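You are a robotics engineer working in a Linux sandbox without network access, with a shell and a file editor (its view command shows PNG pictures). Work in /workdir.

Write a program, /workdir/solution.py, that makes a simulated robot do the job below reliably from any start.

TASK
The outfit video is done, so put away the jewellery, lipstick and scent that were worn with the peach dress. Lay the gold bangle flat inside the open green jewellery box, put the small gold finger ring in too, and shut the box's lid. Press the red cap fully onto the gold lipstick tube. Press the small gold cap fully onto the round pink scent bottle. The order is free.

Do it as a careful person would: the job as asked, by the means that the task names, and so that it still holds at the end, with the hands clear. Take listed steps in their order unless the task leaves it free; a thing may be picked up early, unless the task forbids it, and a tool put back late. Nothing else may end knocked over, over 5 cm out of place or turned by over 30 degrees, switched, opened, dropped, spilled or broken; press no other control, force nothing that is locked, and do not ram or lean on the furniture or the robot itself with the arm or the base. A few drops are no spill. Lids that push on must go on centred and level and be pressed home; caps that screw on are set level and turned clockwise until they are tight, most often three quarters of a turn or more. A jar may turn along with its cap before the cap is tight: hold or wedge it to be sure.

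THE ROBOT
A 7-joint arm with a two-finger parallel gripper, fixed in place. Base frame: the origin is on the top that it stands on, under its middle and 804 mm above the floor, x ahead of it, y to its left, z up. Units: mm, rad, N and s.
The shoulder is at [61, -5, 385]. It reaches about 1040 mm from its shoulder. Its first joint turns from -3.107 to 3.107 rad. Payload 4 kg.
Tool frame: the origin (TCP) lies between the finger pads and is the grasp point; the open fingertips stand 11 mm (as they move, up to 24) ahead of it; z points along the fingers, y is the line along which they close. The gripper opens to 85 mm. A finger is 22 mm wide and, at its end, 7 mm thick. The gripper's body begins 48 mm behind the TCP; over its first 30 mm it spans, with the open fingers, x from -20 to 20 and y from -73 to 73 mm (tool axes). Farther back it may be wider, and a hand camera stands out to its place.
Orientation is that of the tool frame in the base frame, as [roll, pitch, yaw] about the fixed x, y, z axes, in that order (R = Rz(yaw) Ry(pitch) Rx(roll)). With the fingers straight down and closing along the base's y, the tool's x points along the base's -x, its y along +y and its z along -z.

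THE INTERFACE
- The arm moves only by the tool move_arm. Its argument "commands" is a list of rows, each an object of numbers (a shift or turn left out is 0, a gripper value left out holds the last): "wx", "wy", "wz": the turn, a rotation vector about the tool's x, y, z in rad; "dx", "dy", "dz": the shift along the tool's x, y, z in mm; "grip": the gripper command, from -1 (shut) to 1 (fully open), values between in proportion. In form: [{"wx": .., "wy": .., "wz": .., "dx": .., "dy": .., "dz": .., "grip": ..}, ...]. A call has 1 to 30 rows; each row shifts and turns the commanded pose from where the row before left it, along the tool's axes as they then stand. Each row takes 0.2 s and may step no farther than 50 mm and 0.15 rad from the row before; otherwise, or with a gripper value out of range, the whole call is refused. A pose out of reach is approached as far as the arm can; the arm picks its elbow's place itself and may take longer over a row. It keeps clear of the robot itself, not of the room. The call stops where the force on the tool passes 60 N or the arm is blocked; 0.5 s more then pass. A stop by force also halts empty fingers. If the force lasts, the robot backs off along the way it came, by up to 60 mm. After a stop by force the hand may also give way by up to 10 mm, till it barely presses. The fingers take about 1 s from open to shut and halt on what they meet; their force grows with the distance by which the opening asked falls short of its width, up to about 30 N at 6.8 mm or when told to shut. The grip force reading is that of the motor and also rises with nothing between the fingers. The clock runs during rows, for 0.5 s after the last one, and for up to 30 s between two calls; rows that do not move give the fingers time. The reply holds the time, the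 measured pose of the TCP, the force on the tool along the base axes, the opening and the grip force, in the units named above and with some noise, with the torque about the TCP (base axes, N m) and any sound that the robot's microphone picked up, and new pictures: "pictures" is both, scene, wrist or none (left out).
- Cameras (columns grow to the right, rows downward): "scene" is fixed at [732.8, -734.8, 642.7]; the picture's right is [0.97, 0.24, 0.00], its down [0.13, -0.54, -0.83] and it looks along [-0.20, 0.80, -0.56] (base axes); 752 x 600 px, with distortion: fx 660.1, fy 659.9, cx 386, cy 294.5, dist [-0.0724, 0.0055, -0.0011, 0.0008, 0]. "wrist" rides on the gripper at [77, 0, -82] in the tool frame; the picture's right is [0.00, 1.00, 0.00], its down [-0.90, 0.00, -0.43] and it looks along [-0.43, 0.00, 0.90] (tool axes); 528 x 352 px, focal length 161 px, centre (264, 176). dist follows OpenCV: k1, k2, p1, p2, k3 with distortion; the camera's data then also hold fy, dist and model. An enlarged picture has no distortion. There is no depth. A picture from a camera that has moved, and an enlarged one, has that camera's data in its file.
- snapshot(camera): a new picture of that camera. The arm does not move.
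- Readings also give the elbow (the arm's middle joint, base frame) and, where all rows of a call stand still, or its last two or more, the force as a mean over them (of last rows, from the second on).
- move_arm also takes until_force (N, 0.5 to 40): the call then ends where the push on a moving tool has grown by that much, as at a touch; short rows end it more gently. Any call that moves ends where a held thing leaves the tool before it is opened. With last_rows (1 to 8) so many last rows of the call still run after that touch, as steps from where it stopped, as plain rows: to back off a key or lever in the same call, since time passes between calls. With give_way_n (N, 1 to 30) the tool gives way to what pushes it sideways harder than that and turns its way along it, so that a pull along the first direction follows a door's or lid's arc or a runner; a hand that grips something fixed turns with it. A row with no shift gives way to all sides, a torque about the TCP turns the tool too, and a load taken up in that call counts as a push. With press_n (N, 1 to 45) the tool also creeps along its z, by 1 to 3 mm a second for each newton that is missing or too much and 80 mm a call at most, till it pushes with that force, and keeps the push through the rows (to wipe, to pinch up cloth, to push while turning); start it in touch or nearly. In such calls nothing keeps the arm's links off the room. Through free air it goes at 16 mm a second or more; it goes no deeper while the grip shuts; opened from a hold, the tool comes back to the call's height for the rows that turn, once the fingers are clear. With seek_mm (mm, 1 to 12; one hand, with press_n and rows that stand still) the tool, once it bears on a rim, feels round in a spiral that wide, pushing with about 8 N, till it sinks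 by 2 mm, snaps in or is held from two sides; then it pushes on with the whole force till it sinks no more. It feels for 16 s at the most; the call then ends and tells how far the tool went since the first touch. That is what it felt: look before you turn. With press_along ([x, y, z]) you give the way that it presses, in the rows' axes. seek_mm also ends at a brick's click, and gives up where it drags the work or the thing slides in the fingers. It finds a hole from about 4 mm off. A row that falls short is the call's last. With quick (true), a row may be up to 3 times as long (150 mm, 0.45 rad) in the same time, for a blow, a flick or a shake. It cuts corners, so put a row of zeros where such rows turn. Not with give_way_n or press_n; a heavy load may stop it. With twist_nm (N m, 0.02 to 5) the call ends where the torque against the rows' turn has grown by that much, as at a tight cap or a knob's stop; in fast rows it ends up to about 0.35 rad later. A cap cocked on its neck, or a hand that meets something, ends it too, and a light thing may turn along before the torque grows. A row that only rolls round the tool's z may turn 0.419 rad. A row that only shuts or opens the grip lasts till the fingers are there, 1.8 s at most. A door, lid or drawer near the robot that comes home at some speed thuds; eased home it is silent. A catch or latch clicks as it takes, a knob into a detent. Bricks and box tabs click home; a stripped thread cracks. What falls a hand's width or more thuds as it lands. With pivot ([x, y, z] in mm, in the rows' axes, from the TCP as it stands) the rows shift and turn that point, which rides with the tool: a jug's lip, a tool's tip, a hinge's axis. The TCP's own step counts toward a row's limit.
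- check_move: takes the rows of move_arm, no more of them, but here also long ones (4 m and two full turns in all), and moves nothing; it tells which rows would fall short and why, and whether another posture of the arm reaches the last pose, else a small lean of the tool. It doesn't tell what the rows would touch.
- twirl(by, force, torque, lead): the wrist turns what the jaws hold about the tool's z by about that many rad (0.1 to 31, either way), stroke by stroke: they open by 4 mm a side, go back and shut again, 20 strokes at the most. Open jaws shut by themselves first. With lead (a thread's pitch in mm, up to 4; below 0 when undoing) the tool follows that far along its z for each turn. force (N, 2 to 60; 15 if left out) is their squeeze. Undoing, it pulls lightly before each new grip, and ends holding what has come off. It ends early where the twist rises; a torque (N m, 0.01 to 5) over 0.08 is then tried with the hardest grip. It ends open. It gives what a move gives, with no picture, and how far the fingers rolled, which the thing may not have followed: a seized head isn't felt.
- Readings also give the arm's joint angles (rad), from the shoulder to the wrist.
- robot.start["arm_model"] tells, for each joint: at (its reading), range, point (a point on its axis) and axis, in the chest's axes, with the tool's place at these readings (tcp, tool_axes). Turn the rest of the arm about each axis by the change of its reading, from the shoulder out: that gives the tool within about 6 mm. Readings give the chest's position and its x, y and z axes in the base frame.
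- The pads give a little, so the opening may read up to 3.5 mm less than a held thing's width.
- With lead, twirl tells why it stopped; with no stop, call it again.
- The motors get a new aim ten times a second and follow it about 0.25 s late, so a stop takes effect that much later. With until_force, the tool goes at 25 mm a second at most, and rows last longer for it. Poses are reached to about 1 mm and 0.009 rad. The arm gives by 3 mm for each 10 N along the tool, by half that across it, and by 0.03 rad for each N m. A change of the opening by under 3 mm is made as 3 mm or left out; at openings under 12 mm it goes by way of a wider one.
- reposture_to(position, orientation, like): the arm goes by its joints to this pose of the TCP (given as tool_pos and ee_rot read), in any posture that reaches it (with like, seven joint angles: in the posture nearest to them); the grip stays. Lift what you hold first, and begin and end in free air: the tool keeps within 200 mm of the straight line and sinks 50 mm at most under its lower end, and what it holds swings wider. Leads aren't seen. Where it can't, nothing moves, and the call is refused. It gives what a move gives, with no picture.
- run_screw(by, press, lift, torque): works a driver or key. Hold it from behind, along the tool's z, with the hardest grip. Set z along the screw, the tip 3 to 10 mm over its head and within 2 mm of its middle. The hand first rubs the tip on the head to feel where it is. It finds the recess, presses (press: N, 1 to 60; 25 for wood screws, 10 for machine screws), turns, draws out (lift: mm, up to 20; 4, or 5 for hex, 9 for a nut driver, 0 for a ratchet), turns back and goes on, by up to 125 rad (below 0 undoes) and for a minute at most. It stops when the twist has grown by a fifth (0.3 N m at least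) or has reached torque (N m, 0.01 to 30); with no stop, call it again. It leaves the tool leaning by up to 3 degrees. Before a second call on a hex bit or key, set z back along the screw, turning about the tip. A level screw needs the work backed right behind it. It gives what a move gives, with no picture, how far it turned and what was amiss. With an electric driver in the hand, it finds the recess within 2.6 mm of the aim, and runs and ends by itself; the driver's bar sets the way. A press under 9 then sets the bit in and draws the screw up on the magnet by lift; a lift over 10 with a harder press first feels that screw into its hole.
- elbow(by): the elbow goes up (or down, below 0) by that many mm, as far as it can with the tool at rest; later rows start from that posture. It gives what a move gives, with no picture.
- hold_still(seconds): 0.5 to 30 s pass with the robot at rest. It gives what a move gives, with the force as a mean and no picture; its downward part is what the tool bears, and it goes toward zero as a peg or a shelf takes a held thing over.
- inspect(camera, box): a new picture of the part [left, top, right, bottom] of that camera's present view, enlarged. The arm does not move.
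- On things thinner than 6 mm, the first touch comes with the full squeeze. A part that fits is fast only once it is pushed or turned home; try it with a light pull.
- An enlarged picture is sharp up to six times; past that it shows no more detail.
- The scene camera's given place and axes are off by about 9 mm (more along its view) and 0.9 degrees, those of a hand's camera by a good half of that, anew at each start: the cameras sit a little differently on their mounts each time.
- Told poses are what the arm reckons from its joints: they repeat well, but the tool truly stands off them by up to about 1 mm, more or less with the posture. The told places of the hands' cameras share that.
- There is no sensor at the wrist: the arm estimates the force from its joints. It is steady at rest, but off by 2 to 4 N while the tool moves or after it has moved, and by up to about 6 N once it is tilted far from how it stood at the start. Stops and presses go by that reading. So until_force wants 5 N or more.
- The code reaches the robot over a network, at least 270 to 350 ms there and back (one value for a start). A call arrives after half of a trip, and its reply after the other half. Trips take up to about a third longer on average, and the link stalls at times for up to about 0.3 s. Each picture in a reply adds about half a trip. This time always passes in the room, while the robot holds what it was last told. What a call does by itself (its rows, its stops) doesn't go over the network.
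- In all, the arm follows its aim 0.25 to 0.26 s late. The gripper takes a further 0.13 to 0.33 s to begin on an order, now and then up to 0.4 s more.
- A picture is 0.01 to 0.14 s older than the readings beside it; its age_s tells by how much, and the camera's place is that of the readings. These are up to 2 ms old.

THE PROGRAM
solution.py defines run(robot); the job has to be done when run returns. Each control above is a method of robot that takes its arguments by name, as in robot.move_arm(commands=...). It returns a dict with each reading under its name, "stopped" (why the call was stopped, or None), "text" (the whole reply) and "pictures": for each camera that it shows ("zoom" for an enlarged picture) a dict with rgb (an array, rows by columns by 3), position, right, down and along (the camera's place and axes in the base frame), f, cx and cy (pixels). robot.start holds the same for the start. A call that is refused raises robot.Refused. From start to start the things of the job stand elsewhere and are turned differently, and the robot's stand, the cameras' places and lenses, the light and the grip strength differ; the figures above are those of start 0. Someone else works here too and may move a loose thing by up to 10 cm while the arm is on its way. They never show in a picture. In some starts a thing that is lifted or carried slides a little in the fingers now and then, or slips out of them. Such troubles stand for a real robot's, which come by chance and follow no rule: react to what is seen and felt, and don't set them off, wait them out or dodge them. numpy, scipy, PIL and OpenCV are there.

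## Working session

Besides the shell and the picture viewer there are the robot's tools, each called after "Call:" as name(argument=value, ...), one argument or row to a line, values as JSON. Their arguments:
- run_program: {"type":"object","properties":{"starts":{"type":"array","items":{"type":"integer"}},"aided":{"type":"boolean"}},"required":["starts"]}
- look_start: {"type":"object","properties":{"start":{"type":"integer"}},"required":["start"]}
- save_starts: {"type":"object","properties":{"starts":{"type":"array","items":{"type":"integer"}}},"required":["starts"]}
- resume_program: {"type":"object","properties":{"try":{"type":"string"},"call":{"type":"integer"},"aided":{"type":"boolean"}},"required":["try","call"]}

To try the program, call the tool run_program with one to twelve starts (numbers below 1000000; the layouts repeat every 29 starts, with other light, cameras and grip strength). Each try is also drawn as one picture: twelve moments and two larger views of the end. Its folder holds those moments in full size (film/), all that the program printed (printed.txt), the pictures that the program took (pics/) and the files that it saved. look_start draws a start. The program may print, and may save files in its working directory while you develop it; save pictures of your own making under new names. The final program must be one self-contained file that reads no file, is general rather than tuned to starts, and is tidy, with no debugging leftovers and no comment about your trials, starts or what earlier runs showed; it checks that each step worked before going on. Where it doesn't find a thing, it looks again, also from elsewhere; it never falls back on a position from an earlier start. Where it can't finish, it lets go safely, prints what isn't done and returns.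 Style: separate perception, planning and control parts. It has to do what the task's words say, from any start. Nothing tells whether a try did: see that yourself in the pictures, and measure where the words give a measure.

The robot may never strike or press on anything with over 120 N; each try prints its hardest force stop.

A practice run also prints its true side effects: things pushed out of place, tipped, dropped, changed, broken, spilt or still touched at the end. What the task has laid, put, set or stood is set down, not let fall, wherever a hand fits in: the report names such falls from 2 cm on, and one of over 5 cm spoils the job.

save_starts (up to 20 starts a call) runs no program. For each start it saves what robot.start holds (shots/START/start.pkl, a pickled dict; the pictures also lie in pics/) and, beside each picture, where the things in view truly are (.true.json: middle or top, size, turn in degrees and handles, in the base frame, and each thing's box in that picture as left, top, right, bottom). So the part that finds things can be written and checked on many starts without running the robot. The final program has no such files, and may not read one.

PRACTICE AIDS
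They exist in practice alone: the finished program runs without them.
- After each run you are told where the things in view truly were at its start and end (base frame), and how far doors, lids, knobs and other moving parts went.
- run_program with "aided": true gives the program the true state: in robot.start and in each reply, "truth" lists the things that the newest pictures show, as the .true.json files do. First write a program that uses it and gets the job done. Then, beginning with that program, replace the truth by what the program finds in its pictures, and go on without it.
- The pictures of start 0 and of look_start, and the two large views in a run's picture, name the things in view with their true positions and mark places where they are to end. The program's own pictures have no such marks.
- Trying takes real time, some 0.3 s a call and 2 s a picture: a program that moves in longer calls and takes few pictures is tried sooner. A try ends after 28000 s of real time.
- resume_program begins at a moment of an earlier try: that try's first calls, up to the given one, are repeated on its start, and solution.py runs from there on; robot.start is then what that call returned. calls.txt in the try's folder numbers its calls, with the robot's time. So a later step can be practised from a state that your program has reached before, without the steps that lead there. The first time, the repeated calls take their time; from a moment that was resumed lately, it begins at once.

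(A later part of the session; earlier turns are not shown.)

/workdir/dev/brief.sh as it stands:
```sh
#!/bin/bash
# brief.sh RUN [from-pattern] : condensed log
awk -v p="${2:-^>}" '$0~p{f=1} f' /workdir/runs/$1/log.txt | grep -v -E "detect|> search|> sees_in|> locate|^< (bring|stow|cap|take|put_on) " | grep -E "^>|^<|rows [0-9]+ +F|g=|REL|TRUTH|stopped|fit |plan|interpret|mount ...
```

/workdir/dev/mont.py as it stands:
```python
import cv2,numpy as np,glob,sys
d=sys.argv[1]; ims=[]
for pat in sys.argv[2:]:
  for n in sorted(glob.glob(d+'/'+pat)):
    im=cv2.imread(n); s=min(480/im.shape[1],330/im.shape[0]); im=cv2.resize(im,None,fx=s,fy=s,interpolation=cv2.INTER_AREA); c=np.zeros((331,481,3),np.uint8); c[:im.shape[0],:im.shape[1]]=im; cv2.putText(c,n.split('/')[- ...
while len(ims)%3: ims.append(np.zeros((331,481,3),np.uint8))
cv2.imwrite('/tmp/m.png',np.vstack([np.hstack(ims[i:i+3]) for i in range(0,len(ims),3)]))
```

Call:
run_program(
  starts=[139,144,157,162,164,173,161,160,159,156,146,147],
  aided=true,
)

```text
start 139: the program ran to its end; ended at 513 s after 347 calls; force stops 0; side effects: none; picture: runs/030_start139/film.png
truly, at the start (base frame, mm): bangle middle [800.0, -108.0, -1.0], turned 161.0 degrees; jewellery box top [560.0, 62.0, 2.0], turned 147.0 degrees; ring middle [713.0, -23.0, -2.0], turned 84.0 degrees; jewellery box middle [560.0, 62.0, 21.0], turned 147.0 degrees; jewellery box lid middle [502.0, 100.0, 105.0], turned to 100.0 degrees (shut 0.0, open 100.0); red lipstick middle [448.0, 258.0, 28.0], turned 34.0 degrees; rose scent bottle middle [648.0, -187.0, 31.0], turned 137.0 degrees; red lipstick cap middle [346.0, 247.0, 16.0], turned 135.0 degrees; polish dauber middle [389.0, -64.0, 33.0], turned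 135.0 degrees; polish lid middle [445.0, -134.0, 11.0], turned 135.0 degrees; polish tin middle [445.0, -134.0, 4.0], turned 135.0 degrees
truly, at the end (base frame, mm): jewellery box middle [559.0, 64.0, 21.0], turned 147.0 degrees; jewellery box lid middle [563.0, 62.0, 52.0], turned to -0.0 degrees (shut 0.0, open 100.0); red lipstick middle [449.0, 259.0, 28.0], turned 34.0 degrees; rose scent bottle middle [648.0, -186.0, 31.0], turned 138.0 degrees; rose scent cap middle [648.0, -186.0, 63.0], turned 76.0 degrees; polish lid middle [445.0, -134.0, 11.0], turned 135.0 degrees; polish dauber middle [389.0, -64.0, 33.0], turned 135.0 degrees; polish tin middle [445.0, -134.0, 4.0], turned 135.0 degrees; shoe brush middle [336.0, -159.0, 16.0], turned 140.0 degrees; boot lace end middle [244.0, -377.0, 177.0]; boot lace end middle [189.0, -321.0, 177.0]; boot lace end middle [170.0, -295.0, 177.0]
truly, parts that move: jewellery box lid turns from 0 (shut) to 100 (open) degrees: 100 at the start, -0 to 100 on the way, -0 at the end; third bench drawer slides from 0 (shut) to 340 (open) mm: -0 at the start, -0 to -0 on the way, -0 at the end; fourth bench drawer slides from 0 (shut) to 340 (open) mm: 0 at the start, 0 to 0 on the way, 0 at the end
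All done.

start 144: the program ran to its end; ended at 1938 s after 1219 calls; force stops 0; side effects: ring on the floor; picture: runs/030_start144/film.png
truly, at the start (base frame, mm): bangle middle [672.0, -175.0, -1.0], turned -77.0 degrees; jewellery box top [383.0, 66.0, 2.0], turned 6.0 degrees; ring middle [665.0, -57.0, -2.0], turned -58.0 degrees; jewellery box middle [383.0, 66.0, 21.0], turned 6.0 degrees; jewellery box lid middle [452.0, 73.0, 105.0], turned to 100.0 degrees (shut 0.0, open 100.0); red lipstick middle [339.0, 279.0, 28.0], turned 150.0 degrees; rose scent bottle middle [757.0, -330.0, 31.0], turned 165.0 degrees; polish dauber middle [354.0, -99.0, 33.0], turned 135.0 degrees; polish lid middle [410.0, -170.0, 11.0], turned 135.0 degrees; polish tin middle [410.0, -170.0, 4.0], turned 135.0 degrees; shoe brush middle [301.0, -194.0, 16.0], turned 140.0 degrees
truly, at the end (base frame, mm): bangle middle [383.0, 80.0, 5.0], turned 80.0 degrees; jewellery box top [383.0, 66.0, 2.0], turned 6.0 degrees; jewellery box middle [383.0, 66.0, 21.0], turned 6.0 degrees; jewellery box lid middle [452.0, 73.0, 105.0], turned to 100.0 degrees (shut 0.0, open 100.0); red lipstick middle [339.0, 278.0, 28.0], turned 150.0 degrees; rose scent bottle middle [757.0, -330.0, 31.0], turned 165.0 degrees; red lipstick cap middle [339.0, 278.0, 45.0], turned 136.0 degrees
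truly, parts that move: jewellery box lid turns from 0 (shut) to 100 (open) degrees: 100 at the start, 100 to 100 on the way, 100 at the end; third bench drawer slides from 0 (shut) to 340 (open) mm: -0 at the start, -0 to -0 on the way, -0 at the end; second bench drawer slides from 0 (shut) to 340 (open) mm: 0 at the start, 0 to 0 on the way, 0 at the end; fourth bench drawer slides from 0 (shut) to 340 (open) mm: 0 at the start, 0 to 0 on the way, 0 at the end
Setback: the arm stopped in row 30: the held thing left the tool; the commanded pose is now the measured one.
Setback: the ring is not where it was.
Setback: the ring is not where it was.
Setback: the ring is not where it was.
Setback: the hand cannot take the ring as it lies.
Setback: the ring is not where it was.
Setback: the ring is not to be seen.
Setback: the ring is not where it was.
Setback: the ring is not to be seen.
Setback: the ring is not where it was.
Setback: the ring is not to be seen.
Setback: the ring is not to be seen.
Not done: the ring is not in the box; the lid is not shut.

start 157: the program ran to its end; ended at 2058 s after 932 calls; force stops 0; side effects: scent rose cap tipped; jewel box was pushed out of place; picture: runs/030_start157/film.png
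truly, at the start (base frame, mm): bangle middle [672.0, 397.0, 3.0], turned -96.0 degrees; jewellery box top [371.0, 370.0, 6.0], turned -35.0 degrees; ring middle [648.0, 216.0, 2.0], turned -66.0 degrees; jewellery box middle [371.0, 370.0, 25.0], turned -35.0 degrees; jewellery box lid middle [428.0, 330.0, 109.0], turned to 100.0 degrees (shut 0.0, open 100.0); red lipstick middle [189.0, 213.0, 32.0], turned 59.0 degrees; rose scent bottle middle [920.0, 421.0, 35.0], turned -178.0 degrees; red lipstick cap middle [70.0, 320.0, 20.0], turned 180.0 degrees
truly, at the end (base frame, mm): bangle middle [380.0, 381.0, 3.0], turned -87.0 degrees; ring middle [648.0, 216.0, 2.0], turned -66.0 degrees; red lipstick middle [188.0, 214.0, 32.0], turned 58.0 degrees; rose scent bottle middle [920.0, 421.0, 35.0], turned -178.0 degrees; rose scent cap middle [-61.0, 300.0, 11.0], turned 144.0 degrees; red lipstick cap middle [188.0, 214.0, 49.0], turned -165.0 degrees; fourth bench drawer middle [-117.0, 242.0, -127.0], slid to 0.0 (shut 0.0, open 340.0); lint roller middle [-330.0, 130.0, 26.0], turned 180.0 degrees; polish dauber middle [320.0, 130.0, 37.0], turned 180.0 degrees
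truly, parts that move: jewellery box lid turns from 0 (shut) to 100 (open) degrees: 100 at the start, -0 to 100 on the way, -0 at the end; second bench drawer slides from 0 (shut) to 340 (open) mm: 0 at the start, 0 to 0 on the way, 0 at the end; fourth bench drawer slides from 0 (shut) to 340 (open) mm: 0 at the start, 0 to 0 on the way, 0 at the end; third bench drawer slides from 0 (shut) to 340 (open) mm: -0 at the start, -0 to -0 on the way, -0 at the end
Setback: the jewellery box is not to be seen.
Setback: the jewellery box is not to be seen.
Setback: the jewellery box is not to be seen.
Setback: the jewellery box is not to be seen.
Setback: the gold cap cannot be put in its place with this grip.
Setback: the arm stopped in row 20: the held thing left the tool; the commanded pose is now the measured one.
Setback: the arm fell short.
Setback: the hand cannot take the gold cap as it lies.
Setback: the jewellery box is not to be seen.
Setback: the jewellery box is not to be seen.
Setback: the jewellery box is not to be seen.
Setback: the jewellery box is not to be seen.
Setback: the hand cannot take the gold cap as it lies.
Setback: the hand cannot take the gold cap as it lies.
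Setback: the hand cannot take the gold cap as it lies.
Setback: the hand cannot take the gold cap as it lies.
Setback: the jewellery box is not to be seen.
Setback: the jewellery box is not to be seen.
Setback: the jewellery box is not to be seen.
Setback: the jewellery box is not to be seen.
Setback: the hand cannot take the gold cap as it lies.
Setback: the hand cannot take the gold cap as it lies.
Setback: the hand cannot take the gold cap as it lies.
Setback: the hand cannot take the gold cap as it lies.
Not done: the ring is not in the box; the lid is not shut; the scent is not capped.

start 162: the program ran to its end; ended at 530 s after 294 calls; force stops 0; side effects: none; picture: runs/030_start162/film.png
truly, at the start (base frame, mm): bangle middle [744.0, -25.0, -1.0], turned 62.0 degrees; jewellery box top [563.0, 120.0, 2.0], turned -60.0 degrees; ring middle [573.0, -255.0, -2.0], turned -23.0 degrees; jewellery box middle [563.0, 120.0, 21.0], turned -60.0 degrees; jewellery box lid middle [598.0, 60.0, 105.0], turned to 100.0 degrees (shut 0.0, open 100.0); red lipstick middle [322.0, 192.0, 28.0], turned 2.0 degrees; rose scent bottle middle [808.0, -331.0, 31.0], turned -119.0 degrees; boot lace end middle [280.0, -412.0, 177.0]; boot lace end middle [224.0, -357.0, 177.0]; boot lace end middle [205.0, -331.0, 177.0]; polish lid middle [481.0, -170.0, 11.0], turned 135.0 degrees; polish tin middle [481.0, -170.0, 4.0], turned 135.0 degrees; shoe brush middle [371.0, -194.0, 16.0], turned 140.0 degrees; polish dauber middle [424.0, -99.0, 33.0], turned 135.0 degrees; boot lace end middle [150.0, -275.0, 177.0]; laced boot middle [263.0, -377.0, 114.0], turned -135.0 degrees
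truly, at the end (base frame, mm): jewellery box middle [563.0, 119.0, 21.0], turned -60.0 degrees; jewellery box lid middle [561.0, 122.0, 52.0], turned to -0.0 degrees (shut 0.0, open 100.0); red lipstick middle [322.0, 191.0, 28.0], turned 2.0 degrees; rose scent bottle middle [808.0, -331.0, 31.0], turned -119.0 degrees; rose scent cap middle [808.0, -331.0, 63.0], turned 90.0 degrees; polish lid middle [481.0, -170.0, 11.0], turned 135.0 degrees; polish tin middle [481.0, -170.0, 4.0], turned 135.0 degrees; second bench drawer middle [908.0, -424.0, -131.0], slid to 0.0 (shut 0.0, open 340.0); polish dauber middle [424.0, -99.0, 33.0], turned 135.0 degrees; right yoke tassel cord middle [804.0, -626.0, 1.0]; third bench drawer middle [551.0, -67.0, -131.0], slid to -0.0 (shut 0.0, open 340.0); shoe brush middle [371.0, -194.0, 16.0], turned 140.0 degrees; right neck tassel cord middle [770.0, -694.0, 1.0]
truly, parts that move: jewellery box lid turns from 0 (shut) to 100 (open) degrees: 100 at the start, -0 to 100 on the way, -0 at the end; fourth bench drawer slides from 0 (shut) to 340 (open) mm: 0 at the start, 0 to 0 on the way, 0 at the end; third bench drawer slides from 0 (shut) to 340 (open) mm: -0 at the start, -0 to -0 on the way, -0 at the end; second bench drawer slides from 0 (shut) to 340 (open) mm: 0 at the start, 0 to 0 on the way, 0 at the end
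All done.

start 164: the program ran to its end; ended at 542 s after 296 calls; force stops 0; side effects: none; picture: runs/030_start164/film.png
truly, at the start (base frame, mm): bangle middle [687.0, -229.0, -1.0], turned -112.0 degrees; jewellery box top [413.0, 163.0, 2.0], turned -53.0 degrees; ring middle [508.0, -177.0, -2.0], turned 93.0 degrees; jewellery box middle [413.0, 163.0, 21.0], turned -53.0 degrees; jewellery box lid middle [454.0, 107.0, 105.0], turned to 100.0 degrees (shut 0.0, open 100.0); red lipstick middle [547.0, 120.0, 28.0], turned 96.0 degrees; rose scent bottle middle [652.0, -95.0, 31.0], turned 31.0 degrees; polish dauber middle [354.0, -99.0, 33.0], turned 135.0 degrees; red lipstick cap middle [311.0, 212.0, 16.0], turned 135.0 degrees; polish lid middle [410.0, -170.0, 11.0], turned 135.0 degrees; polish tin middle [410.0, -170.0, 4.0], turned 135.0 degrees
truly, at the end (base frame, mm): jewellery box middle [414.0, 162.0, 21.0], turned -54.0 degrees; jewellery box lid middle [411.0, 165.0, 52.0], turned to -0.0 degrees (shut 0.0, open 100.0); red lipstick middle [547.0, 119.0, 28.0], turned 96.0 degrees; rose scent bottle middle [651.0, -94.0, 31.0], turned 31.0 degrees; rose scent cap middle [651.0, -94.0, 63.0], turned 60.0 degrees; red lipstick cap middle [547.0, 119.0, 45.0], turned -1.0 degrees; polish dauber middle [354.0, -99.0, 33.0], turned 135.0 degrees; polish lid middle [410.0, -170.0, 11.0], turned 135.0 degrees; polish tin middle [410.0, -170.0, 4.0], turned 135.0 degrees
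truly, parts that move: jewellery box lid turns from 0 (shut) to 100 (open) degrees: 100 at the start, -0 to 100 on the way, -0 at the end; third bench drawer slides from 0 (shut) to 340 (open) mm: -0 at the start, -0 to -0 on the way, -0 at the end; second bench drawer slides from 0 (shut) to 340 (open) mm: 0 at the start, 0 to 0 on the way, 0 at the end; fourth bench drawer slides from 0 (shut) to 340 (open) mm: 0 at the start, 0 to 0 on the way, 0 at the end
All done.

start 173: the program ran to its end; ended at 706 s after 376 calls; force stops 0; side effects: none; picture: runs/030_start173/film.png
truly, at the start (base frame, mm): bangle middle [672.0, -175.0, -1.0], turned -77.0 degrees; jewellery box top [383.0, 66.0, 2.0], turned 6.0 degrees; ring middle [665.0, -57.0, -2.0], turned -58.0 degrees; jewellery box middle [383.0, 66.0, 21.0], turned 6.0 degrees; jewellery box lid middle [452.0, 73.0, 105.0], turned to 100.0 degrees (shut 0.0, open 100.0); red lipstick middle [339.0, 279.0, 28.0], turned 150.0 degrees; rose scent bottle middle [757.0, -330.0, 31.0], turned 166.0 degrees; red lipstick cap middle [311.0, 212.0, 16.0], turned 135.0 degrees; polish dauber middle [354.0, -99.0, 33.0], turned 135.0 degrees; polish lid middle [410.0, -170.0, 11.0], turned 135.0 degrees; polish tin middle [410.0, -170.0, 4.0], turned 135.0 degrees
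truly, at the end (base frame, mm): jewellery box middle [385.0, 66.0, 21.0], turned 6.0 degrees; jewellery box lid middle [381.0, 66.0, 52.0], turned to -0.0 degrees (shut 0.0, open 100.0); red lipstick middle [339.0, 279.0, 28.0], turned 150.0 degrees; rose scent bottle middle [758.0, -329.0, 31.0], turned 165.0 degrees; rose scent cap middle [758.0, -329.0, 63.0], turned 122.0 degrees; right yoke tassel cord middle [733.0, -626.0, 1.0]; second bench drawer middle [838.0, -424.0, -131.0], slid to 0.0 (shut 0.0, open 340.0); polish lid middle [410.0, -170.0, 11.0], turned 135.0 degrees; polish tin middle [410.0, -170.0, 4.0], turned 135.0 degrees; right neck tassel cord middle [700.0, -694.0, 1.0]; left neck tassel cord middle [663.0, -716.0, 1.0]; polish dauber middle [354.0, -99.0, 33.0], turned 135.0 degrees; shoe brush middle [301.0, -194.0, 16.0], turned 140.0 degrees; third bench drawer middle [481.0, -67.0, -131.0], slid to -0.0 (shut 0.0, open 340.0)
truly, parts that move: jewellery box lid turns from 0 (shut) to 100 (open) degrees: 100 at the start, -0 to 100 on the way, -0 at the end; second bench drawer slides from 0 (shut) to 340 (open) mm: 0 at the start, 0 to 0 on the way, 0 at the end; third bench drawer slides from 0 (shut) to 340 (open) mm: -0 at the start, -0 to -0 on the way, -0 at the end; fourth bench drawer slides from 0 (shut) to 340 (open) mm: 0 at the start, 0 to 0 on the way, 0 at the end
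Setback: the arm stopped in row 7: the held thing left the tool; the commanded pose is now the measured one.
Setback: the arm stopped in row 2: the held thing left the tool; the commanded pose is now the measured one.
All done.

start 161: the program ran to its end; ended at 495 s after 295 calls; force stops 0; side effects: none; picture: runs/030_start161/film.png
truly, at the start (base frame, mm): bangle middle [612.0, -212.0, -1.0], turned -43.0 degrees; jewellery box top [400.0, -10.0, 2.0], turned -49.0 degrees; ring middle [595.0, -71.0, -2.0], turned 77.0 degrees; jewellery box middle [400.0, -10.0, 21.0], turned -49.0 degrees; jewellery box lid middle [446.0, -62.0, 105.0], turned to 100.0 degrees (shut 0.0, open 100.0); red lipstick middle [301.0, 98.0, 28.0], turned -5.0 degrees; rose scent bottle middle [687.0, -342.0, 31.0], turned -99.0 degrees; boot lace end middle [138.0, -412.0, 177.0]; boot lace end middle [83.0, -357.0, 177.0]; polish lid middle [339.0, -170.0, 11.0], turned 135.0 degrees; boot lace end middle [64.0, -331.0, 177.0]; shoe brush middle [230.0, -194.0, 16.0], turned 140.0 degrees; polish dauber middle [283.0, -99.0, 33.0], turned 135.0 degrees; laced boot middle [121.0, -377.0, 114.0], turned -135.0 degrees; boot lace end middle [9.0, -275.0, 177.0]; laced boot middle [43.0, -292.0, 114.0], turned -135.0 degrees
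truly, at the end (base frame, mm): jewellery box middle [401.0, -13.0, 21.0], turned -49.0 degrees; jewellery box lid middle [398.0, -10.0, 52.0], turned to -0.0 degrees (shut 0.0, open 100.0); red lipstick middle [301.0, 98.0, 28.0], turned -5.0 degrees; rose scent bottle middle [687.0, -342.0, 31.0], turned -98.0 degrees; rose scent cap middle [687.0, -342.0, 63.0], turned 121.0 degrees; right yoke tassel cord middle [662.0, -626.0, 1.0]; second bench drawer middle [767.0, -424.0, -131.0], slid to 0.0 (shut 0.0, open 340.0); polish lid middle [339.0, -170.0, 11.0], turned 135.0 degrees; right neck tassel cord middle [629.0, -694.0, 1.0]; left neck tassel cord middle [592.0, -716.0, 1.0]; polish dauber middle [283.0, -99.0, 33.0], turned 135.0 degrees; shoe brush middle [230.0, -194.0, 16.0], turned 140.0 degrees; third bench drawer middle [410.0, -67.0, -131.0], slid to -0.0 (shut 0.0, open 340.0); left yoke tassel cord middle [529.0, -752.0, 1.0]
truly, parts that move: jewellery box lid turns from 0 (shut) to 100 (open) degrees: 100 at the start, -0 to 100 on the way, -0 at the end; third bench drawer slides from 0 (shut) to 340 (open) mm: -0 at the start, -0 to -0 on the way, -0 at the end; second bench drawer slides from 0 (shut) to 340 (open) mm: 0 at the start, 0 to 0 on the way, 0 at the end; fourth bench drawer slides from 0 (shut) to 340 (open) mm: 0 at the start, 0 to 0 on the way, 0 at the end
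All done.

start 160: the program ran to its end; ended at 1837 s after 982 calls; force stops 0; side effects: lipstick cap tipped; ring on the floor; picture: runs/030_start160/film.png
truly, at the start (base frame, mm): bangle middle [479.0, -89.0, 3.0], turned 107.0 degrees; jewellery box top [661.0, 49.0, 6.0], turned -108.0 degrees; ring middle [616.0, -69.0, 2.0], turned -79.0 degrees; jewellery box middle [661.0, 49.0, 25.0], turned -108.0 degrees; jewellery box lid middle [640.0, -17.0, 109.0], turned to 100.0 degrees (shut 0.0, open 100.0); red lipstick middle [828.0, 30.0, 32.0], turned 166.0 degrees; rose scent bottle middle [468.0, 3.0, 35.0], turned 6.0 degrees; polish lid middle [640.0, 180.0, 15.0], turned 0.0 degrees; polish tin middle [640.0, 180.0, 8.0], turned 0.0 degrees; boot lace end middle [611.0, 494.0, 181.0]; shoe brush middle [700.0, 275.0, 20.0], turned 5.0 degrees; polish dauber middle [730.0, 170.0, 37.0], turned 0.0 degrees; boot lace end middle [689.0, 494.0, 181.0]; boot lace end middle [721.0, 489.0, 181.0]; laced boot middle [647.0, 481.0, 118.0], turned 90.0 degrees; rose scent cap middle [290.0, -80.0, 11.0], turned 0.0 degrees
truly, at the end (base frame, mm): bangle middle [674.0, 44.0, 9.0], turned -136.0 degrees; jewellery box top [661.0, 49.0, 6.0], turned -108.0 degrees; jewellery box middle [661.0, 49.0, 25.0], turned -108.0 degrees; jewellery box lid middle [640.0, -17.0, 109.0], turned to 100.0 degrees (shut 0.0, open 100.0); red lipstick middle [828.0, 30.0, 32.0], turned 166.0 degrees; rose scent bottle middle [468.0, 3.0, 35.0], turned 6.0 degrees; red lipstick cap middle [787.0, -21.0, 10.0], turned 115.0 degrees; polish dauber middle [730.0, 170.0, 37.0], turned 0.0 degrees; polish lid middle [640.0, 180.0, 15.0],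 turned 0.0 degrees; polish tin middle [640.0, 180.0, 8.0], turned 0.0 degrees; rose scent cap middle [468.0, 3.0, 67.0], turned 59.0 degrees; shoe brush middle [700.0, 275.0, 20.0], turned 5.0 degrees; third bench drawer middle [663.0, 58.0, -127.0], slid to -0.0 (shut 0.0, open 340.0)
truly, parts that move: jewellery box lid turns from 0 (shut) to 100 (open) degrees: 100 at the start, 100 to 100 on the way, 100 at the end; third bench drawer slides from 0 (shut) to 340 (open) mm: -0 at the start, -0 to -0 on the way, -0 at the end; second bench drawer slides from 0 (shut) to 340 (open) mm: 0 at the start, 0 to 0 on the way, 0 at the end; fourth bench drawer slides from 0 (shut) to 340 (open) mm: 0 at the start, 0 to 0 on the way, 0 at the end
Setback: the arm stopped in row 23: the held thing left the tool; the commanded pose is now the measured one.
Setback: the hand cannot take the ring as it lies.
Setback: the hand cannot take the ring as it lies.
Setback: the hand cannot take the ring as it lies.
Setback: the arm stopped in row 11: the held thing left the tool; the commanded pose is now the measured one.
Setback: the hand cannot take the red cap as it lies.
Setback: the hand cannot take the red cap as it lies.
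Setback: the hand cannot take the red cap as it lies.
Setback: the ring is not where it was.
Setback: the ring is not where it was.
Setback: the ring is not where it was.
Setback: the hand cannot take the ring as it lies.
Setback: the hand cannot take the red cap as it lies.
Setback: the hand cannot take the red cap as it lies.
Setback: the hand cannot take the red cap as it lies.
Setback: the hand cannot take the red cap as it lies.
Setback: the hand cannot take the ring as it lies.
Setback: the hand cannot take the ring as it lies.
Setback: the hand cannot take the ring as it lies.
Setback: the hand cannot take the ring as it lies.
Setback: the hand cannot take the red cap as it lies.
Setback: the hand cannot take the red cap as it lies.
Setback: the hand cannot take the red cap as it lies.
Setback: the hand cannot take the red cap as it lies.
Not done: the ring is not in the box; the lid is not shut; the lipstick is not capped.

start 159: the program ran to its end; ended at 625 s after 341 calls; force stops 0; side effects: none; picture: runs/030_start159/film.png
truly, at the start (base frame, mm): bangle middle [800.0, -308.0, -1.0], turned -71.0 degrees; jewellery box top [616.0, -91.0, 2.0], turned -126.0 degrees; jewellery box middle [616.0, -91.0, 21.0], turned -126.0 degrees; jewellery box lid middle [576.0, -148.0, 105.0], turned to 100.0 degrees (shut 0.0, open 100.0); red lipstick middle [150.0, 332.0, 28.0], turned -72.0 degrees; rose scent bottle middle [659.0, -253.0, 31.0], turned 49.0 degrees; red lipstick cap middle [240.0, 212.0, 16.0], turned 135.0 degrees
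truly, at the end (base frame, mm): jewellery box top [616.0, -94.0, 2.0], turned -125.0 degrees; jewellery box middle [616.0, -94.0, 21.0], turned -125.0 degrees; jewellery box lid middle [618.0, -91.0, 52.0], turned to -0.0 degrees (shut 0.0, open 100.0); red lipstick middle [150.0, 333.0, 28.0], turned -72.0 degrees; rose scent bottle middle [659.0, -253.0, 31.0], turned 49.0 degrees; rose scent cap middle [659.0, -253.0, 63.0], turned 61.0 degrees; polish lid middle [339.0, -170.0, 11.0], turned 135.0 degrees; polish tin middle [339.0, -170.0, 4.0], turned 135.0 degrees; polish dauber middle [283.0, -99.0, 33.0], turned 135.0 degrees; shoe brush middle [230.0, -194.0, 16.0], turned 140.0 degrees
truly, parts that move: jewellery box lid turns from 0 (shut) to 100 (open) degrees: 100 at the start, -0 to 100 on the way, -0 at the end; fourth bench drawer slides from 0 (shut) to 340 (open) mm: 0 at the start, 0 to 0 on the way, 0 at the end; second bench drawer slides from 0 (shut) to 340 (open) mm: 0 at the start, 0 to 0 on the way, 0 at the end; third bench drawer slides from 0 (shut) to 340 (open) mm: -0 at the start, -0 to -0 on the way, -0 at the end
Setback: the arm stopped in row 7: the held thing left the tool; the commanded pose is now the measured one.
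All done.

start 156: the program ran to its end; ended at 792 s after 485 calls; force stops 0; side effects: none; picture: runs/030_start156/film.png
truly, at the start (base frame, mm): bangle middle [718.0, -18.0, -1.0], turned -142.0 degrees; jewellery box top [404.0, 143.0, 2.0], turned -141.0 degrees; ring middle [713.0, -171.0, -2.0], turned -26.0 degrees; jewellery box middle [404.0, 143.0, 21.0], turned -141.0 degrees; jewellery box lid middle [351.0, 99.0, 105.0], turned to 100.0 degrees (shut 0.0, open 100.0); red lipstick middle [368.0, 347.0, 28.0], turned -170.0 degrees; rose scent bottle middle [800.0, -153.0, 31.0], turned -14.0 degrees; red lipstick cap middle [346.0, 247.0, 16.0], turned 135.0 degrees
truly, at the end (base frame, mm): jewellery box middle [403.0, 141.0, 21.0], turned -141.0 degrees; jewellery box lid middle [406.0, 144.0, 52.0], turned to -0.0 degrees (shut 0.0, open 100.0); red lipstick middle [368.0, 347.0, 28.0], turned -170.0 degrees; rose scent bottle middle [800.0, -154.0, 31.0], turned -13.0 degrees; polish dauber middle [389.0, -64.0, 33.0], turned 135.0 degrees; red lipstick cap middle [368.0, 347.0, 45.0], turned 62.0 degrees; polish lid middle [445.0, -134.0, 11.0], turned 135.0 degrees; polish tin middle [445.0, -134.0, 4.0], turned 135.0 degrees; shoe brush middle [336.0, -159.0, 16.0], turned 140.0 degrees; third bench drawer middle [516.0, -32.0, -131.0], slid to -0.0 (shut 0.0, open 340.0)
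truly, parts that move: jewellery box lid turns from 0 (shut) to 100 (open) degrees: 100 at the start, -0 to 100 on the way, -0 at the end; third bench drawer slides from 0 (shut) to 340 (open) mm: -0 at the start, -0 to -0 on the way, -0 at the end; second bench drawer slides from 0 (shut) to 340 (open) mm: 0 at the start, 0 to 0 on the way, 0 at the end; fourth bench drawer slides from 0 (shut) to 340 (open) mm: 0 at the start, 0 to 0 on the way, 0 at the end
Setback: the arm stopped in row 1: the held thing left the tool; the commanded pose is now the measured one.
Setback: the arm stopped in row 1: the held thing left the tool; the commanded pose is now the measured one.
Setback: the arm stopped in row 10: the held thing left the tool; the commanded pose is now the measured one.
Setback: the arm stopped in row 4: the held thing left the tool; the commanded pose is now the measured one.
Setback: the arm stopped in row 3: the held thing left the tool; the commanded pose is now the measured one.
All done.

start 146: the program ran to its end; ended at 451 s after 294 calls; force stops 0; side effects: none; picture: runs/030_start146/film.png
truly, at the start (base frame, mm): bangle middle [536.0, 410.0, -1.0], turned -122.0 degrees; jewellery box top [333.0, 341.0, 2.0], turned -122.0 degrees; ring middle [484.0, 188.0, -2.0], turned 117.0 degrees; jewellery box middle [333.0, 341.0, 21.0], turned -122.0 degrees; jewellery box lid middle [296.0, 282.0, 105.0], turned to 100.0 degrees (shut 0.0, open 100.0); red lipstick middle [291.0, 190.0, 28.0], turned 135.0 degrees; rose scent bottle middle [830.0, 419.0, 31.0], turned -75.0 degrees; polish lid middle [360.0, 120.0, 11.0], turned 180.0 degrees; polish tin middle [360.0, 120.0, 4.0], turned 180.0 degrees; polish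 dauber middle [270.0, 130.0, 33.0], turned 180.0 degrees; rose scent cap middle [710.0, 380.0, 7.0], turned 180.0 degrees; shoe brush middle [300.0, 25.0, 16.0], turned -175.0 degrees
truly, at the end (base frame, mm): jewellery box middle [332.0, 340.0, 21.0], turned -122.0 degrees; jewellery box lid middle [334.0, 343.0, 52.0], turned to -0.0 degrees (shut 0.0, open 100.0); red lipstick middle [291.0, 190.0, 28.0], turned 135.0 degrees; rose scent bottle middle [830.0, 419.0, 31.0], turned -75.0 degrees; rose scent cap middle [830.0, 419.0, 63.0], turned -135.0 degrees; right yoke tassel cord middle [911.0, 26.0, 1.0]; right neck tassel cord middle [935.0, -46.0, 1.0]
truly, parts that move: jewellery box lid turns from 0 (shut) to 100 (open) degrees: 100 at the start, -0 to 100 on the way, -0 at the end; third bench drawer slides from 0 (shut) to 340 (open) mm: -0 at the start, -0 to -0 on the way, -0 at the end; second bench drawer slides from 0 (shut) to 340 (open) mm: 0 at the start, 0 to 0 on the way, 0 at the end
All done.

start 147: the program ran to its end; ended at 551 s after 342 calls; force stops 0; side effects: none; picture: runs/030_start147/film.png
truly, at the start (base frame, mm): bangle middle [572.0, 360.0, -1.0], turned 118.0 degrees; jewellery box top [336.0, 370.0, 2.0], turned 123.0 degrees; ring middle [515.0, 241.0, -2.0], turned 119.0 degrees; jewellery box middle [336.0, 370.0, 21.0], turned 123.0 degrees; jewellery box lid middle [298.0, 428.0, 105.0], turned to 100.0 degrees (shut 0.0, open 100.0); red lipstick middle [158.0, 281.0, 28.0], turned -177.0 degrees; rose scent bottle middle [727.0, 418.0, 31.0], turned -114.0 degrees; red lipstick cap middle [120.0, 320.0, 16.0], turned 180.0 degrees
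truly, at the end (base frame, mm): jewellery box middle [334.0, 372.0, 21.0], turned 124.0 degrees; jewellery box lid middle [337.0, 369.0, 52.0], turned to -0.0 degrees (shut 0.0, open 100.0); red lipstick middle [159.0, 280.0, 28.0], turned -176.0 degrees; rose scent bottle middle [728.0, 418.0, 31.0], turned -114.0 degrees; rose scent cap middle [728.0, 418.0, 63.0], turned -135.0 degrees; polish lid middle [460.0, 120.0, 11.0], turned 180.0 degrees; polish tin middle [460.0, 120.0, 4.0], turned 180.0 degrees; polish dauber middle [370.0, 130.0, 33.0], turned 180.0 degrees; shoe brush middle [400.0, 25.0, 16.0], turned -175.0 degrees
truly, parts that move: jewellery box lid turns from 0 (shut) to 100 (open) degrees: 100 at the start, -0 to 100 on the way, -0 at the end; third bench drawer slides from 0 (shut) to 340 (open) mm: -0 at the start, -0 to -0 on the way, -0 at the end; second bench drawer slides from 0 (shut) to 340 (open) mm: 0 at the start, 0 to 0 on the way, 0 at the end; fourth bench drawer slides from 0 (shut) to 340 (open) mm: 0 at the start, 0 to 0 on the way, 0 at the end
Setback: the arm stopped in row 4: the held thing left the tool; the commanded pose is now the measured one.
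All done.
```

```bash
cd /workdir; grep -c CRASH runs/030*/log.txt | tr '\n' ' '; echo; dev/brief.sh 030_start157 | head -120
```

```text
runs/030_start139/log.txt:0 runs/030_start144/log.txt:0 runs/030_start146/log.txt:0 runs/030_start147/log.txt:0 runs/030_start156/log.txt:0 runs/030_start157/log.txt:0 runs/030_start159/log.txt:0 runs/030_start160/log.txt:0 runs/030_start161/log.txt:0 runs/030_start162/log.txt:0 runs/030_start164/log.txt:0 runs/030_start173/log.txt:0 
> withdraw #0
> get_bearings #0
 #5 t 8.4 rows 1 g=-0.29 [169.8, 508.8, 262.9] [3.141, 0.0, 3.14] f [0.1, 0.0, -0.1] w 29.6 
 #8 fit jewellery box 1 sup 0.75 [370.47 374.49 -2.27] moved [-0.77 2.34 -2.27] rot [ 0. 0. -5.19] lid 101.2 ERR [-0.53 4.49 -2.27] tilt 0
 #11 fit scent bottle 1 sup 0.98 [921.25 423.82 8.9 ] moved [-3.09 -2.26 8.9 ] ERR [1.25 2.82 7.1 ] tilt 0
 #14 fit lipstick 1 sup 0.95 [189.51 219.38 2.12] moved [0.37 0.58 2.12] ERR [0.51 6.38 0.92] tilt 0
 #17 fit red cap 1 sup 0.99 [ 67.19 325.35 2.14] moved [0.12 0.81 2.14] ERR [-2.81 5.35 1.74] tilt 0
 #20 fit bangle 1 sup 0.92 [673.87 400.97 5.43] moved [-0.72 -1.12 5.43] ERR [1.87 3.97 5.23] tilt 0
 #23 fit ring 1 sup 0.99 [652.02 220.04 2.57] moved [ 0.36 -0.03 2.57] ERR [4.02 4.04 2.47] tilt 0
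 #26 fit gold cap 1 sup 0.99 [761.6 383.73 5.5 ] moved [-1.62 -1.34 5.5 ] ERR [1.6 3.73 4.75] tilt 0
> calibrate #26
 #28 fit ring 1 sup 0.99 [653.02 211.31 2.92] moved [ 0.15 -0.63 2.92] ERR [ 5.02 -4.69 2.82] tilt 0
 #30 fit ring 1 sup 0.99 [652.63 211.48 0.89] moved [-0.04 -0.35 0.89] ERR [ 4.63 -4.52 0.79] tilt 0
 #32 fit ring 1 sup 0.97 [652.01 220.05 1.6 ] moved [ 0.09 -0.17 1.6 ] ERR [4.01 4.05 1.5 ] tilt 0
 #34 fit ring 1 sup 0.99 [643.39 218.42 1.29] moved [-0.01 0.1 1.29] ERR [-4.61 2.42 1.19] tilt 0
 #36 fit ring 1 sup 0.99 [643.29 217.88 2.56] moved [-0.06 0.49 2.56] ERR [-4.71 1.88 2.46] tilt 0
 #38 fit ring 1 sup 0.99 [651.93 220.19 2.82] moved [0.63 0.21 2.82] ERR [3.93 4.19 2.72] tilt 0
 #40 fit ring 1 sup 1.00 [652.45 219.88 2.73] moved [-0.56 0.47 2.73] ERR [4.45 3.88 2.63] tilt 0
 #42 fit ring 1 sup 1.00 [652.52 220.8 2.82] moved [-0.07 -1.07 2.82] ERR [4.52 4.8 2.72] tilt 0
 #44 fit ring 1 sup 1.00 [650.22 219.44 4.47] moved [-0.75 -0.42 4.47] ERR [2.22 3.44 4.37] tilt 0
 #46 fit ring 1 sup 1.00 [653.1 220.68 1.8 ] moved [0.06 0.05 1.8 ] ERR [5.1 4.68 1.7 ] tilt 0
 #48 fit ring 1 sup 0.99 [653.86 216.37 3.7 ] moved [-0.97 0.33 3.7 ] ERR [5.86 0.37 3.6 ] tilt 0
 #50 fit ring 1 sup 1.00 [646.42 220.27 3.98] moved [-0.2 -1.15 3.98] ERR [-1.58 4.27 3.88] tilt 0
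mount [3.88 2.85 6.48] [ 0.03 -0.07 -0.11] [648.55 215.43 1.45] [0.11 0.15 0.04 0.2 0.19 0.17 0.1 0.15 0.27 0.05 0.25 0.23]
> withdraw #50
> stow bangle #50
 #54 fit bangle 1 sup 0.92 [672.72 396.53 -0.47] moved [ 0.1 -0.24 -0.02] ERR [ 0.72 -0.47 -0.67] tilt 0
> bring bangle jewellery box #54
 #58 fit jewellery box 1 sup 0.70 [371.07 369.48 -1.47] moved [ 2.02 1.48 -1.01] rot [ 0. 0. -5.04] lid 100.4 ERR [ 0.07 -0.52 -1.47] tilt 0
 plan plan_transfer [644.83 380.43 23.68] twist 1.52 tilt 0 span 700 
 plan plan_transfer [358.69 366.28 29.68] twist 1.38 tilt 0 span 475 
> measure jewellery box #58
 #63 fit jewellery box 2 sup 0.71 [371.16 369.78 -2.09] moved [-0.16 0.02 -1.64] rot [ 0. 0. -0.22] lid 100.5 ERR [ 0.16 -0.22 -2.09] tilt 0
 plan plan_transfer [644.83 380.43 23.68] twist 1.52 tilt 0 span 700 
 plan plan_transfer [358.52 366.35 28.04] twist 1.38 tilt 0 span 475 
> take #63
 #64 t 126.1 rows 1 g=-0.48 [407.1, 376.8, 247.3] [3.136, -0.003, 2.269] f [0.5, -0.5, 0.1] w 21.6 
> measure bangle #64
 #69 fit bangle 2 sup 0.90 [672.57 396.39 -0.82] moved [-0.15 -0.14 -0.36] ERR [ 0.57 -0.61 -1.02] tilt 0
 #73 fit bangle 1 sup 0.90 [672.64 396.05 -0.55] moved [ 0.07 -0.34 -0.09] ERR [ 0.64 -0.95 -0.75] tilt 0
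 #74 t 141.5 rows 6 F [644.7, 379.8, 24.2] [3.14, 0.002, 2.094] f [-0.9, 1.1, 0.6] w 22.1 stopped in row 6: the force on the tool changed by as much as was asked
 #75 t 143.2 rows 1 g=-1.00 [644.9, 380.0, 24.4] [3.14, 0.002, 2.094] f [-0.5, 1.4, 0.8] w 8.8 
 #77 fit bangle 1 sup 0.89 [ 0.53 31.01 24.84] moved [ 0. -0.62 0. ] INHAND
 #77 fit bangle 1 sup 0.91 [ 0.36 30.91 24.66] moved [-0.17 -0.11 -0.18] rot [-0.13 0.02 0.03] INHAND
 #78 REL bangle [ 0.58 31.77 21.28] believed [ 0.53 31.01 22.04] tilt 0 
 #80 REL bangle [ 1.1 31.74 25.46] believed [ 0.53 31.01 22.04] tilt 8 SLID
 #81 fit jewellery box 1 sup 0.68 [371.26 370.1 -0.95] moved [0.1 0.31 1.15] rot [0. 0. 0.01] lid 100.5 ERR [ 0.26 0.1 -0.95] tilt 0
 #82 fit bangle 1 sup 0.56 [ 0.35 31.47 26.29] moved [0.1 0.59 1.63] rot [ 0.42 -2.24 -0.09] INHAND
 #83 TRUTH jewellery box [371.0, 370.0, 25.0] (#82) -> [432.0, 558.0, -471.0] tilt 125
> set_down #83
 #84 TRUTH jewellery box [432.0, 558.0, -471.0] (#83) -> [378.0, 560.0, -775.0] tilt 0
 #84 REL bangle [ 1.27 31.34 20.41] believed [ 0.62 31.6 23.68] tilt 1 SLID
 #84 t 183.1 rows 12 F [356.6, 360.1, 24.4] [3.141, 0.004, 2.262] f [0.1, 0.4, 0.3] w 8.3 thud, thud, thud stopped in row 12: the force on the tool changed by as muc
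 #86 t 185.5 rows 1 g=-0.65 [356.7, 360.3, 25.2] [3.141, 0.004, 2.262] f [-1.9, 1.1, -0.9] w 15.1 
> is_stowed bangle #87
 #92 interpret (array([380.96, 380.55, 1.94]), 'axis', array([0., 0., 1.]), 'ERR [ 0.96 -0.45 -1.06] tilt 0')
> withdraw #92
> stow ring #92
 #96 fit ring 1 sup 0.99 [648.21 215.21 -1.99] moved [-0.36 -0.21 -1.53] ERR [ 0.21 -0.79 -2.09] tilt 0
> draw_out #96
> bring ring jewellery box #96
 #113 fit jewellery box 1 sup 0.02 [-474.86 880.78 1.64] moved [-1. -1.51 2.1 ] rot [0. 0. 0.74] lid 102.2 ERR [-852.86 320.78 801.64] tilt 0
 #114 fit jewellery box 1 sup 0.01 [-399.01 841.05 -0.2 ] moved [-1.01 -1.07 0.25] rot [0. 0. 0.5] lid 100.0 ERR [-777.01 281.05 799.8 ] tilt 0
< search SETBACK the jewellery box is not to be seen
< locate SETBACK the jewellery box is not to be seen
> withdraw #152
> stow ring #152
 #156 fit ring 1 sup 0.99 [648.29 215.26 -1.96] moved [-0.36 -0.06 -1.5 ] ERR [ 0.29 -0.74 -2.06] tilt 0
> draw_out #156
> bring ring jewellery box #156
 #167 fit jewellery box 1 sup 0.03 [-455.07 846.96 1.85] moved [-0.55 -0.66 2.3 ] rot [ 0. 0. -0.58] lid 103.4 ERR [-833.07 286.96 801.85] tilt 0
 #168 fit jewellery box 1 sup 0.01 [-377.64 813.74 -0.32] moved [-0.5 -0.53 0.13] rot [0. 0. 0.17] lid 100.1 ERR [-755.64 253.74 799.68] tilt 0
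< search SETBACK the jewellery box is not to be seen
< locate SETBACK the jewellery box is not to be seen
> withdraw #205
> stow ring #205
 #209 fit ring 1 sup 1.00 [648.38 215.04 -2.22] moved [-0.32 -0.33 -1.77] ERR [ 0.38 -0.96 -2.32] tilt 0
> draw_out #209
> bring ring jewellery box #209
 #220 fit jewellery box 1 sup 0.02 [-460.08 864.98 -1.26] moved [-0.75 -0.87 -0.81] rot [ 0. 0. -0.46] lid 101.1 ERR [-838.08 304.98 798.74] tilt 0
 #221 fit jewellery box 1 sup 0.01 [-377.81 826.27 -0.19] moved [-1.05 -1.11 0.26] rot [0. 0. 0.62] lid 99.8 ERR [-755.81 266.27 799.81] tilt 0
< search SETBACK the jewellery box is not to be seen
< locate SETBACK the jewellery box is not to be seen
> withdraw #258
> stow ring #258
 #262 fit ring 1 sup 1.00 [648.41 215.22 -2.19] moved [-0.44 -0.33 -1.73] ERR [ 0.41 -0.78 -2.29] tilt 0
> draw_out #262
> bring ring jewellery box #262
 #273 fit jewellery box 1 sup 0.02 [-479.3 884.56 -0.63] moved [-0.57 -0.68 -0.18] rot [ 0. 0. -0.11] lid 100.8 ERR [-857.3 324.56 799.37] tilt 0
 #274 fit jewellery box 1 sup 0.02 [-397.26 800.08 -0.99] moved [ 0.09 0.04 -0.53] rot [0. 0. 0.57] lid 101.6 ERR [-775.26 240.08 799.01] tilt 0
< search SETBACK the jewellery box is not to be seen
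< locate SETBACK the jewellery box is not to be seen
> withdraw #311
> cap red cap #311
> seated red cap #311
> put_on red cap #311
 #315 fit red cap 1 sup 0.99 [ 70.54 319.35 -1.89] moved [ 0.03 -0.46 -1.43] ERR [ 0.54 -0.65 -2.29] tilt 0
> bring red cap lipstick #315
 #319 fit lipstick 1 sup 0.96 [189.3 212.39 -1.3 ] moved [-0.29 -0.38 -0.85] ERR [ 0.3 -0.61 -2.5 ] tilt 0
 plan plan_transfer [ 73.7 325.33 38.78] twist -0.37 tilt 20 span 426 
 plan plan_transfer [192.6 218.09 67.28] twist 0.02 tilt 20 span 362 
> measure lipstick #319
 #324 fit lipstick 2 sup 0.97 [189.45 212.46 -0.21] moved [0.18 0.06 0.25] ERR [ 0.45 -0.54 -1.41] tilt 0
 plan plan_transfer [ 73.7 325.33 38.78] twist -0.37 tilt 20 span 426 
 plan plan_transfer [191.07 218.52 67.53] twist 0.20 tilt 20 span 359 
> take #324
 #325 t 697.9 rows 1 g=-0.18 [218.7, 200.5, 153.1] [3.14, 0.352, 1.047] f [-1.2, 1.8, 0.8] w 35.1 
> measure red cap #325
 #330 fit red cap 2 sup 0.98 [ 70.51 319.4 -0.31] moved [0.22 0.21 0.14] ERR [ 0.51 -0.6 -0.71] tilt 0
 #333 fit red cap 1 sup 1.00 [ 70.59 319.34 -0.02] moved [ 0.08 -0.06 0.3 ] ERR [ 0.59 -0.66 -0.42] tilt 0
 #334 t 711.6 rows 11 F [73.8, 325.1, 38.7] [-3.136, 0.349, 1.051] f [0.2, 1.2, 0.9] w 35.1 
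 #335 t 713.3 rows 1 g=-1.00 [73.8, 325.1, 39.0] [-3.136, 0.347, 1.051] f [0.1, 1.3, 1.0] w 19.2 
 #337 fit red cap 1 sup 1.00 [ 6.98 -0.45 39.03] moved [0. 0.68 0. ] INHAND
 #337 fit red cap 1 sup 1.00 [ 7.13 -0.4 38.64] moved [ 0.2 0.05 -0.4 ] rot [-0. -0.15 -0.01] INHAND
 #338 REL red cap [ 0.33 0.7 19.8 ] believed [ 0.27 -0.62 20.61] tilt 0 
 #341 fit lipstick 1 sup 0.90 [189.62 212.14 -0.69] moved [ 0.17 -0.32 -0.48] ERR [ 0.62 -0.86 -1.89] tilt 0
 #342 fit red cap 1 sup 1.00 [ 7.12 -0.4 38.57] moved [ 0.04 -0.02 -0.09] rot [-0.05 -0.14 0. ] INHAND
 #344 fit red cap 1 sup 0.85 [ 7.1 -0.36 38.44] moved [ 0.01 0.06 -0.22] rot [ 0.03 -0.1 -0.02] INHAND
> press #349
 #361 t 741.2 rows 1 [190.7, 219.0, 67.4] [-3.136, 0.346, 1.311] f [1.8, 1.5, 8.3] w 19.2 snap 
```

View /workdir/runs/030_start157/film.png

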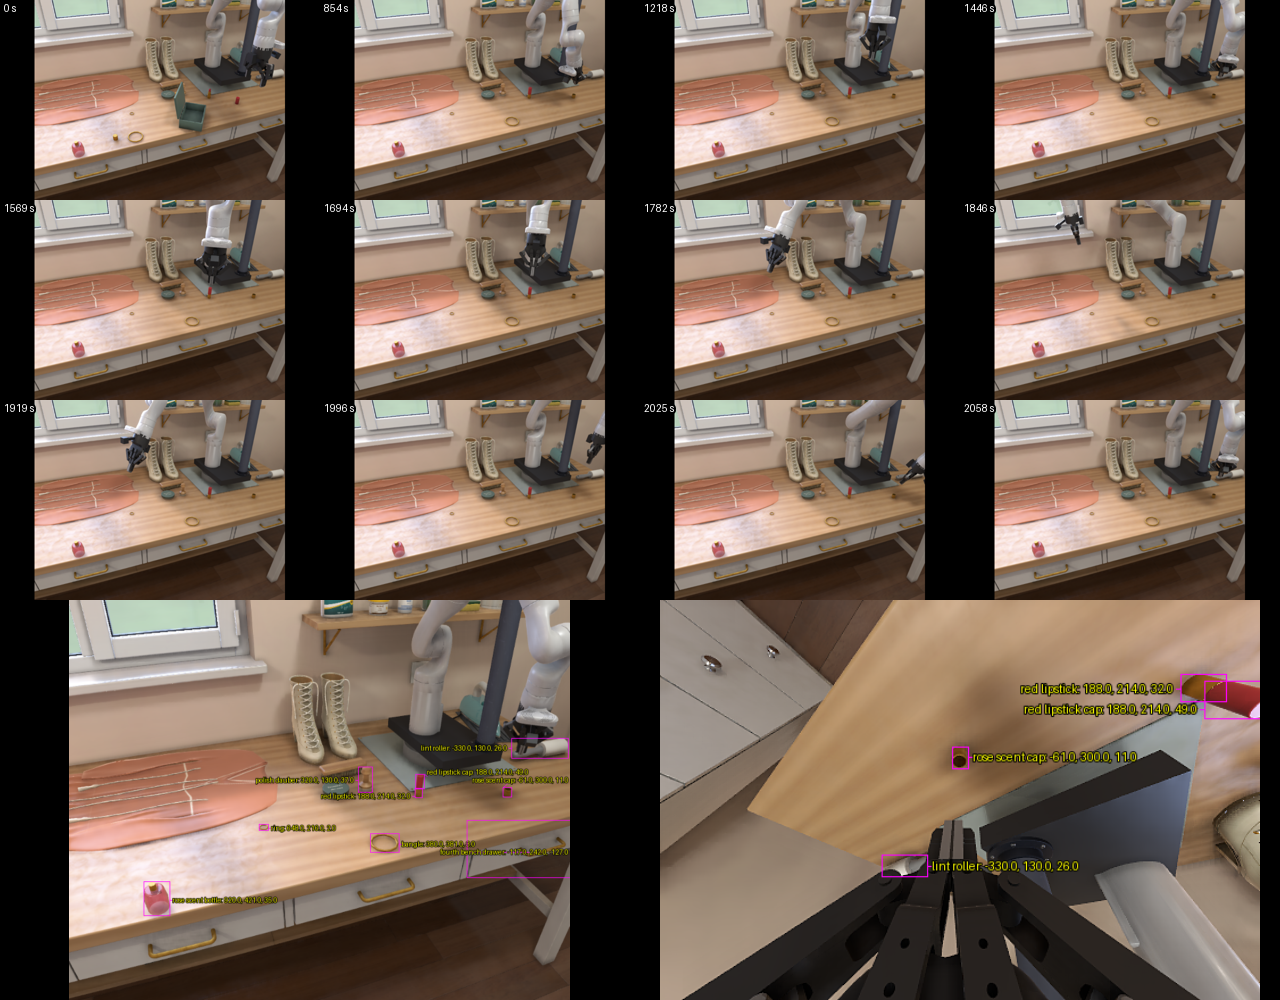

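```bash
cd /workdir; grep -E "^   #(7[5-9]|8[0-6]) " runs/030_start157/log.txt | cut -c1-260; python3 dev/mont.py runs/030_start157 'pics/08[0-2]*' 'o08[12]*'
```

```text
   #75 t 143.2 rows 1 g=-1.00  [644.9, 380.0, 24.4] [3.14, 0.002, 2.094] f [-0.5, 1.4, 0.8] w 8.8 q [ 0.6  1.4 -0.1  0.6  0.1  1.1  1.5]  
   #77 fit bangle 1 sup 0.89 [ 0.53 31.01 24.84] moved [ 0.   -0.62  0.  ] rot [0. 0. 0.]  INHAND
   #77 fit bangle 1 sup 0.91 [ 0.36 30.91 24.66] moved [-0.17 -0.11 -0.18] rot [-0.13  0.02  0.03]  INHAND
   #78 REL bangle [ 0.58 31.77 21.28] believed [ 0.53 31.01 22.04] tilt 0 
   #78 t 145.4 rows 1   [642.8, 379.6, 42.3] [-3.141, -0.003, 2.093] f [-1.0, -0.2, -1.6] w 8.8 q [ 0.5  1.3 -0.1  0.7  0.1  1.1  1.5]  
   #79 watch jewellery box here 0.76 off 6 there 0.76 off 6 
   #79 watch scent bottle here 0.71 off 5 there 0.71 off 5 
   #79 watch lipstick here 0.63 off 4 there 0.63 off 4 
   #79 watch red cap here 0.64 off 2 there 0.64 off 2 
   #80 REL bangle [ 1.1  31.74 25.46] believed [ 0.53 31.01 22.04] tilt 8 SLID
   #80 t 175.6 rows 21   [294.4, 230.8, 78.5] [-3.14, -0.005, 2.264] f [0.5, 0.2, -0.7] w 8.3 q [ 0.7  0.7 -0.1  2.3  0.2  0.2  1.3]  
   #81 fit jewellery box 1 sup 0.68 [371.26 370.1   -0.95] moved [0.1  0.31 1.15] rot [0.   0.   0.01] lid 100.5 ERR [ 0.26  0.1  -0.95] tilt 0
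   #82 fit bangle 1 sup 0.56 [ 0.35 31.47 26.29] moved [0.1  0.59 1.63] rot [ 0.42 -2.24 -0.09]  INHAND
   #83 TRUTH jewellery box [371.0, 370.0, 25.0] (#82) -> [432.0, 558.0, -471.0] tilt 125
   #83 t 179.7 rows 10   [355.6, 361.0, 76.6] [3.141, 0.004, 2.262] f [0.0, -0.1, -0.8] w 8.3 q [ 0.8  0.9 -0.1  1.8  0.1  0.5  1.3]  
   #84 TRUTH jewellery box [432.0, 558.0, -471.0] (#83) -> [378.0, 560.0, -775.0] tilt 0
   #84 REL bangle [ 1.27 31.34 20.41] believed [ 0.62 31.6  23.68] tilt 1 SLID
   #84 t 183.1 rows 12  F [356.6, 360.1, 24.4] [3.141, 0.004, 2.262] f [0.1, 0.4, 0.3] w 8.3 q [ 0.8  1.  -0.1  1.8  0.2  0.4  1.2] thud, thud, thud stopped in row 12: the force on the tool changed by as much as was asked; the commanded pose now lies on the ro
   #85 t 184.1 rows 1   [356.6, 360.2, 25.2] [3.141, 0.004, 2.262] f [-1.9, 1.1, -1.1] w 8.3 q [ 0.8  1.  -0.1  1.8  0.2  0.4  1.2]  
   #86 t 185.5 rows 1 g=-0.65  [356.7, 360.3, 25.2] [3.141, 0.004, 2.262] f [-1.9, 1.1, -0.9] w 15.1 q [ 0.8  1.  -0.1  1.8  0.2  0.4  1.2]  Traceback (most recent call last):
  File "/workdir/dev/mont.py", line 5, in <module>
    im=cv2.imread(n); s=min(480/im.shape[1],330/im.shape[0]); im=cv2.resize(im,None,fx=s,fy=s,interpolation=cv2.INTER_AREA); c=np.zeros((331,481,3),np.uint8); c[:im.shape[0],:im.shape[1]]=im; cv2.putText(c,n.split('/')[-1][:-4],(5,20),0,0.6,(255,255,255),2); ims.append(c)
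                                ^^^^^^^^
AttributeError: 'NoneType' object has no attribute 'shape'
```

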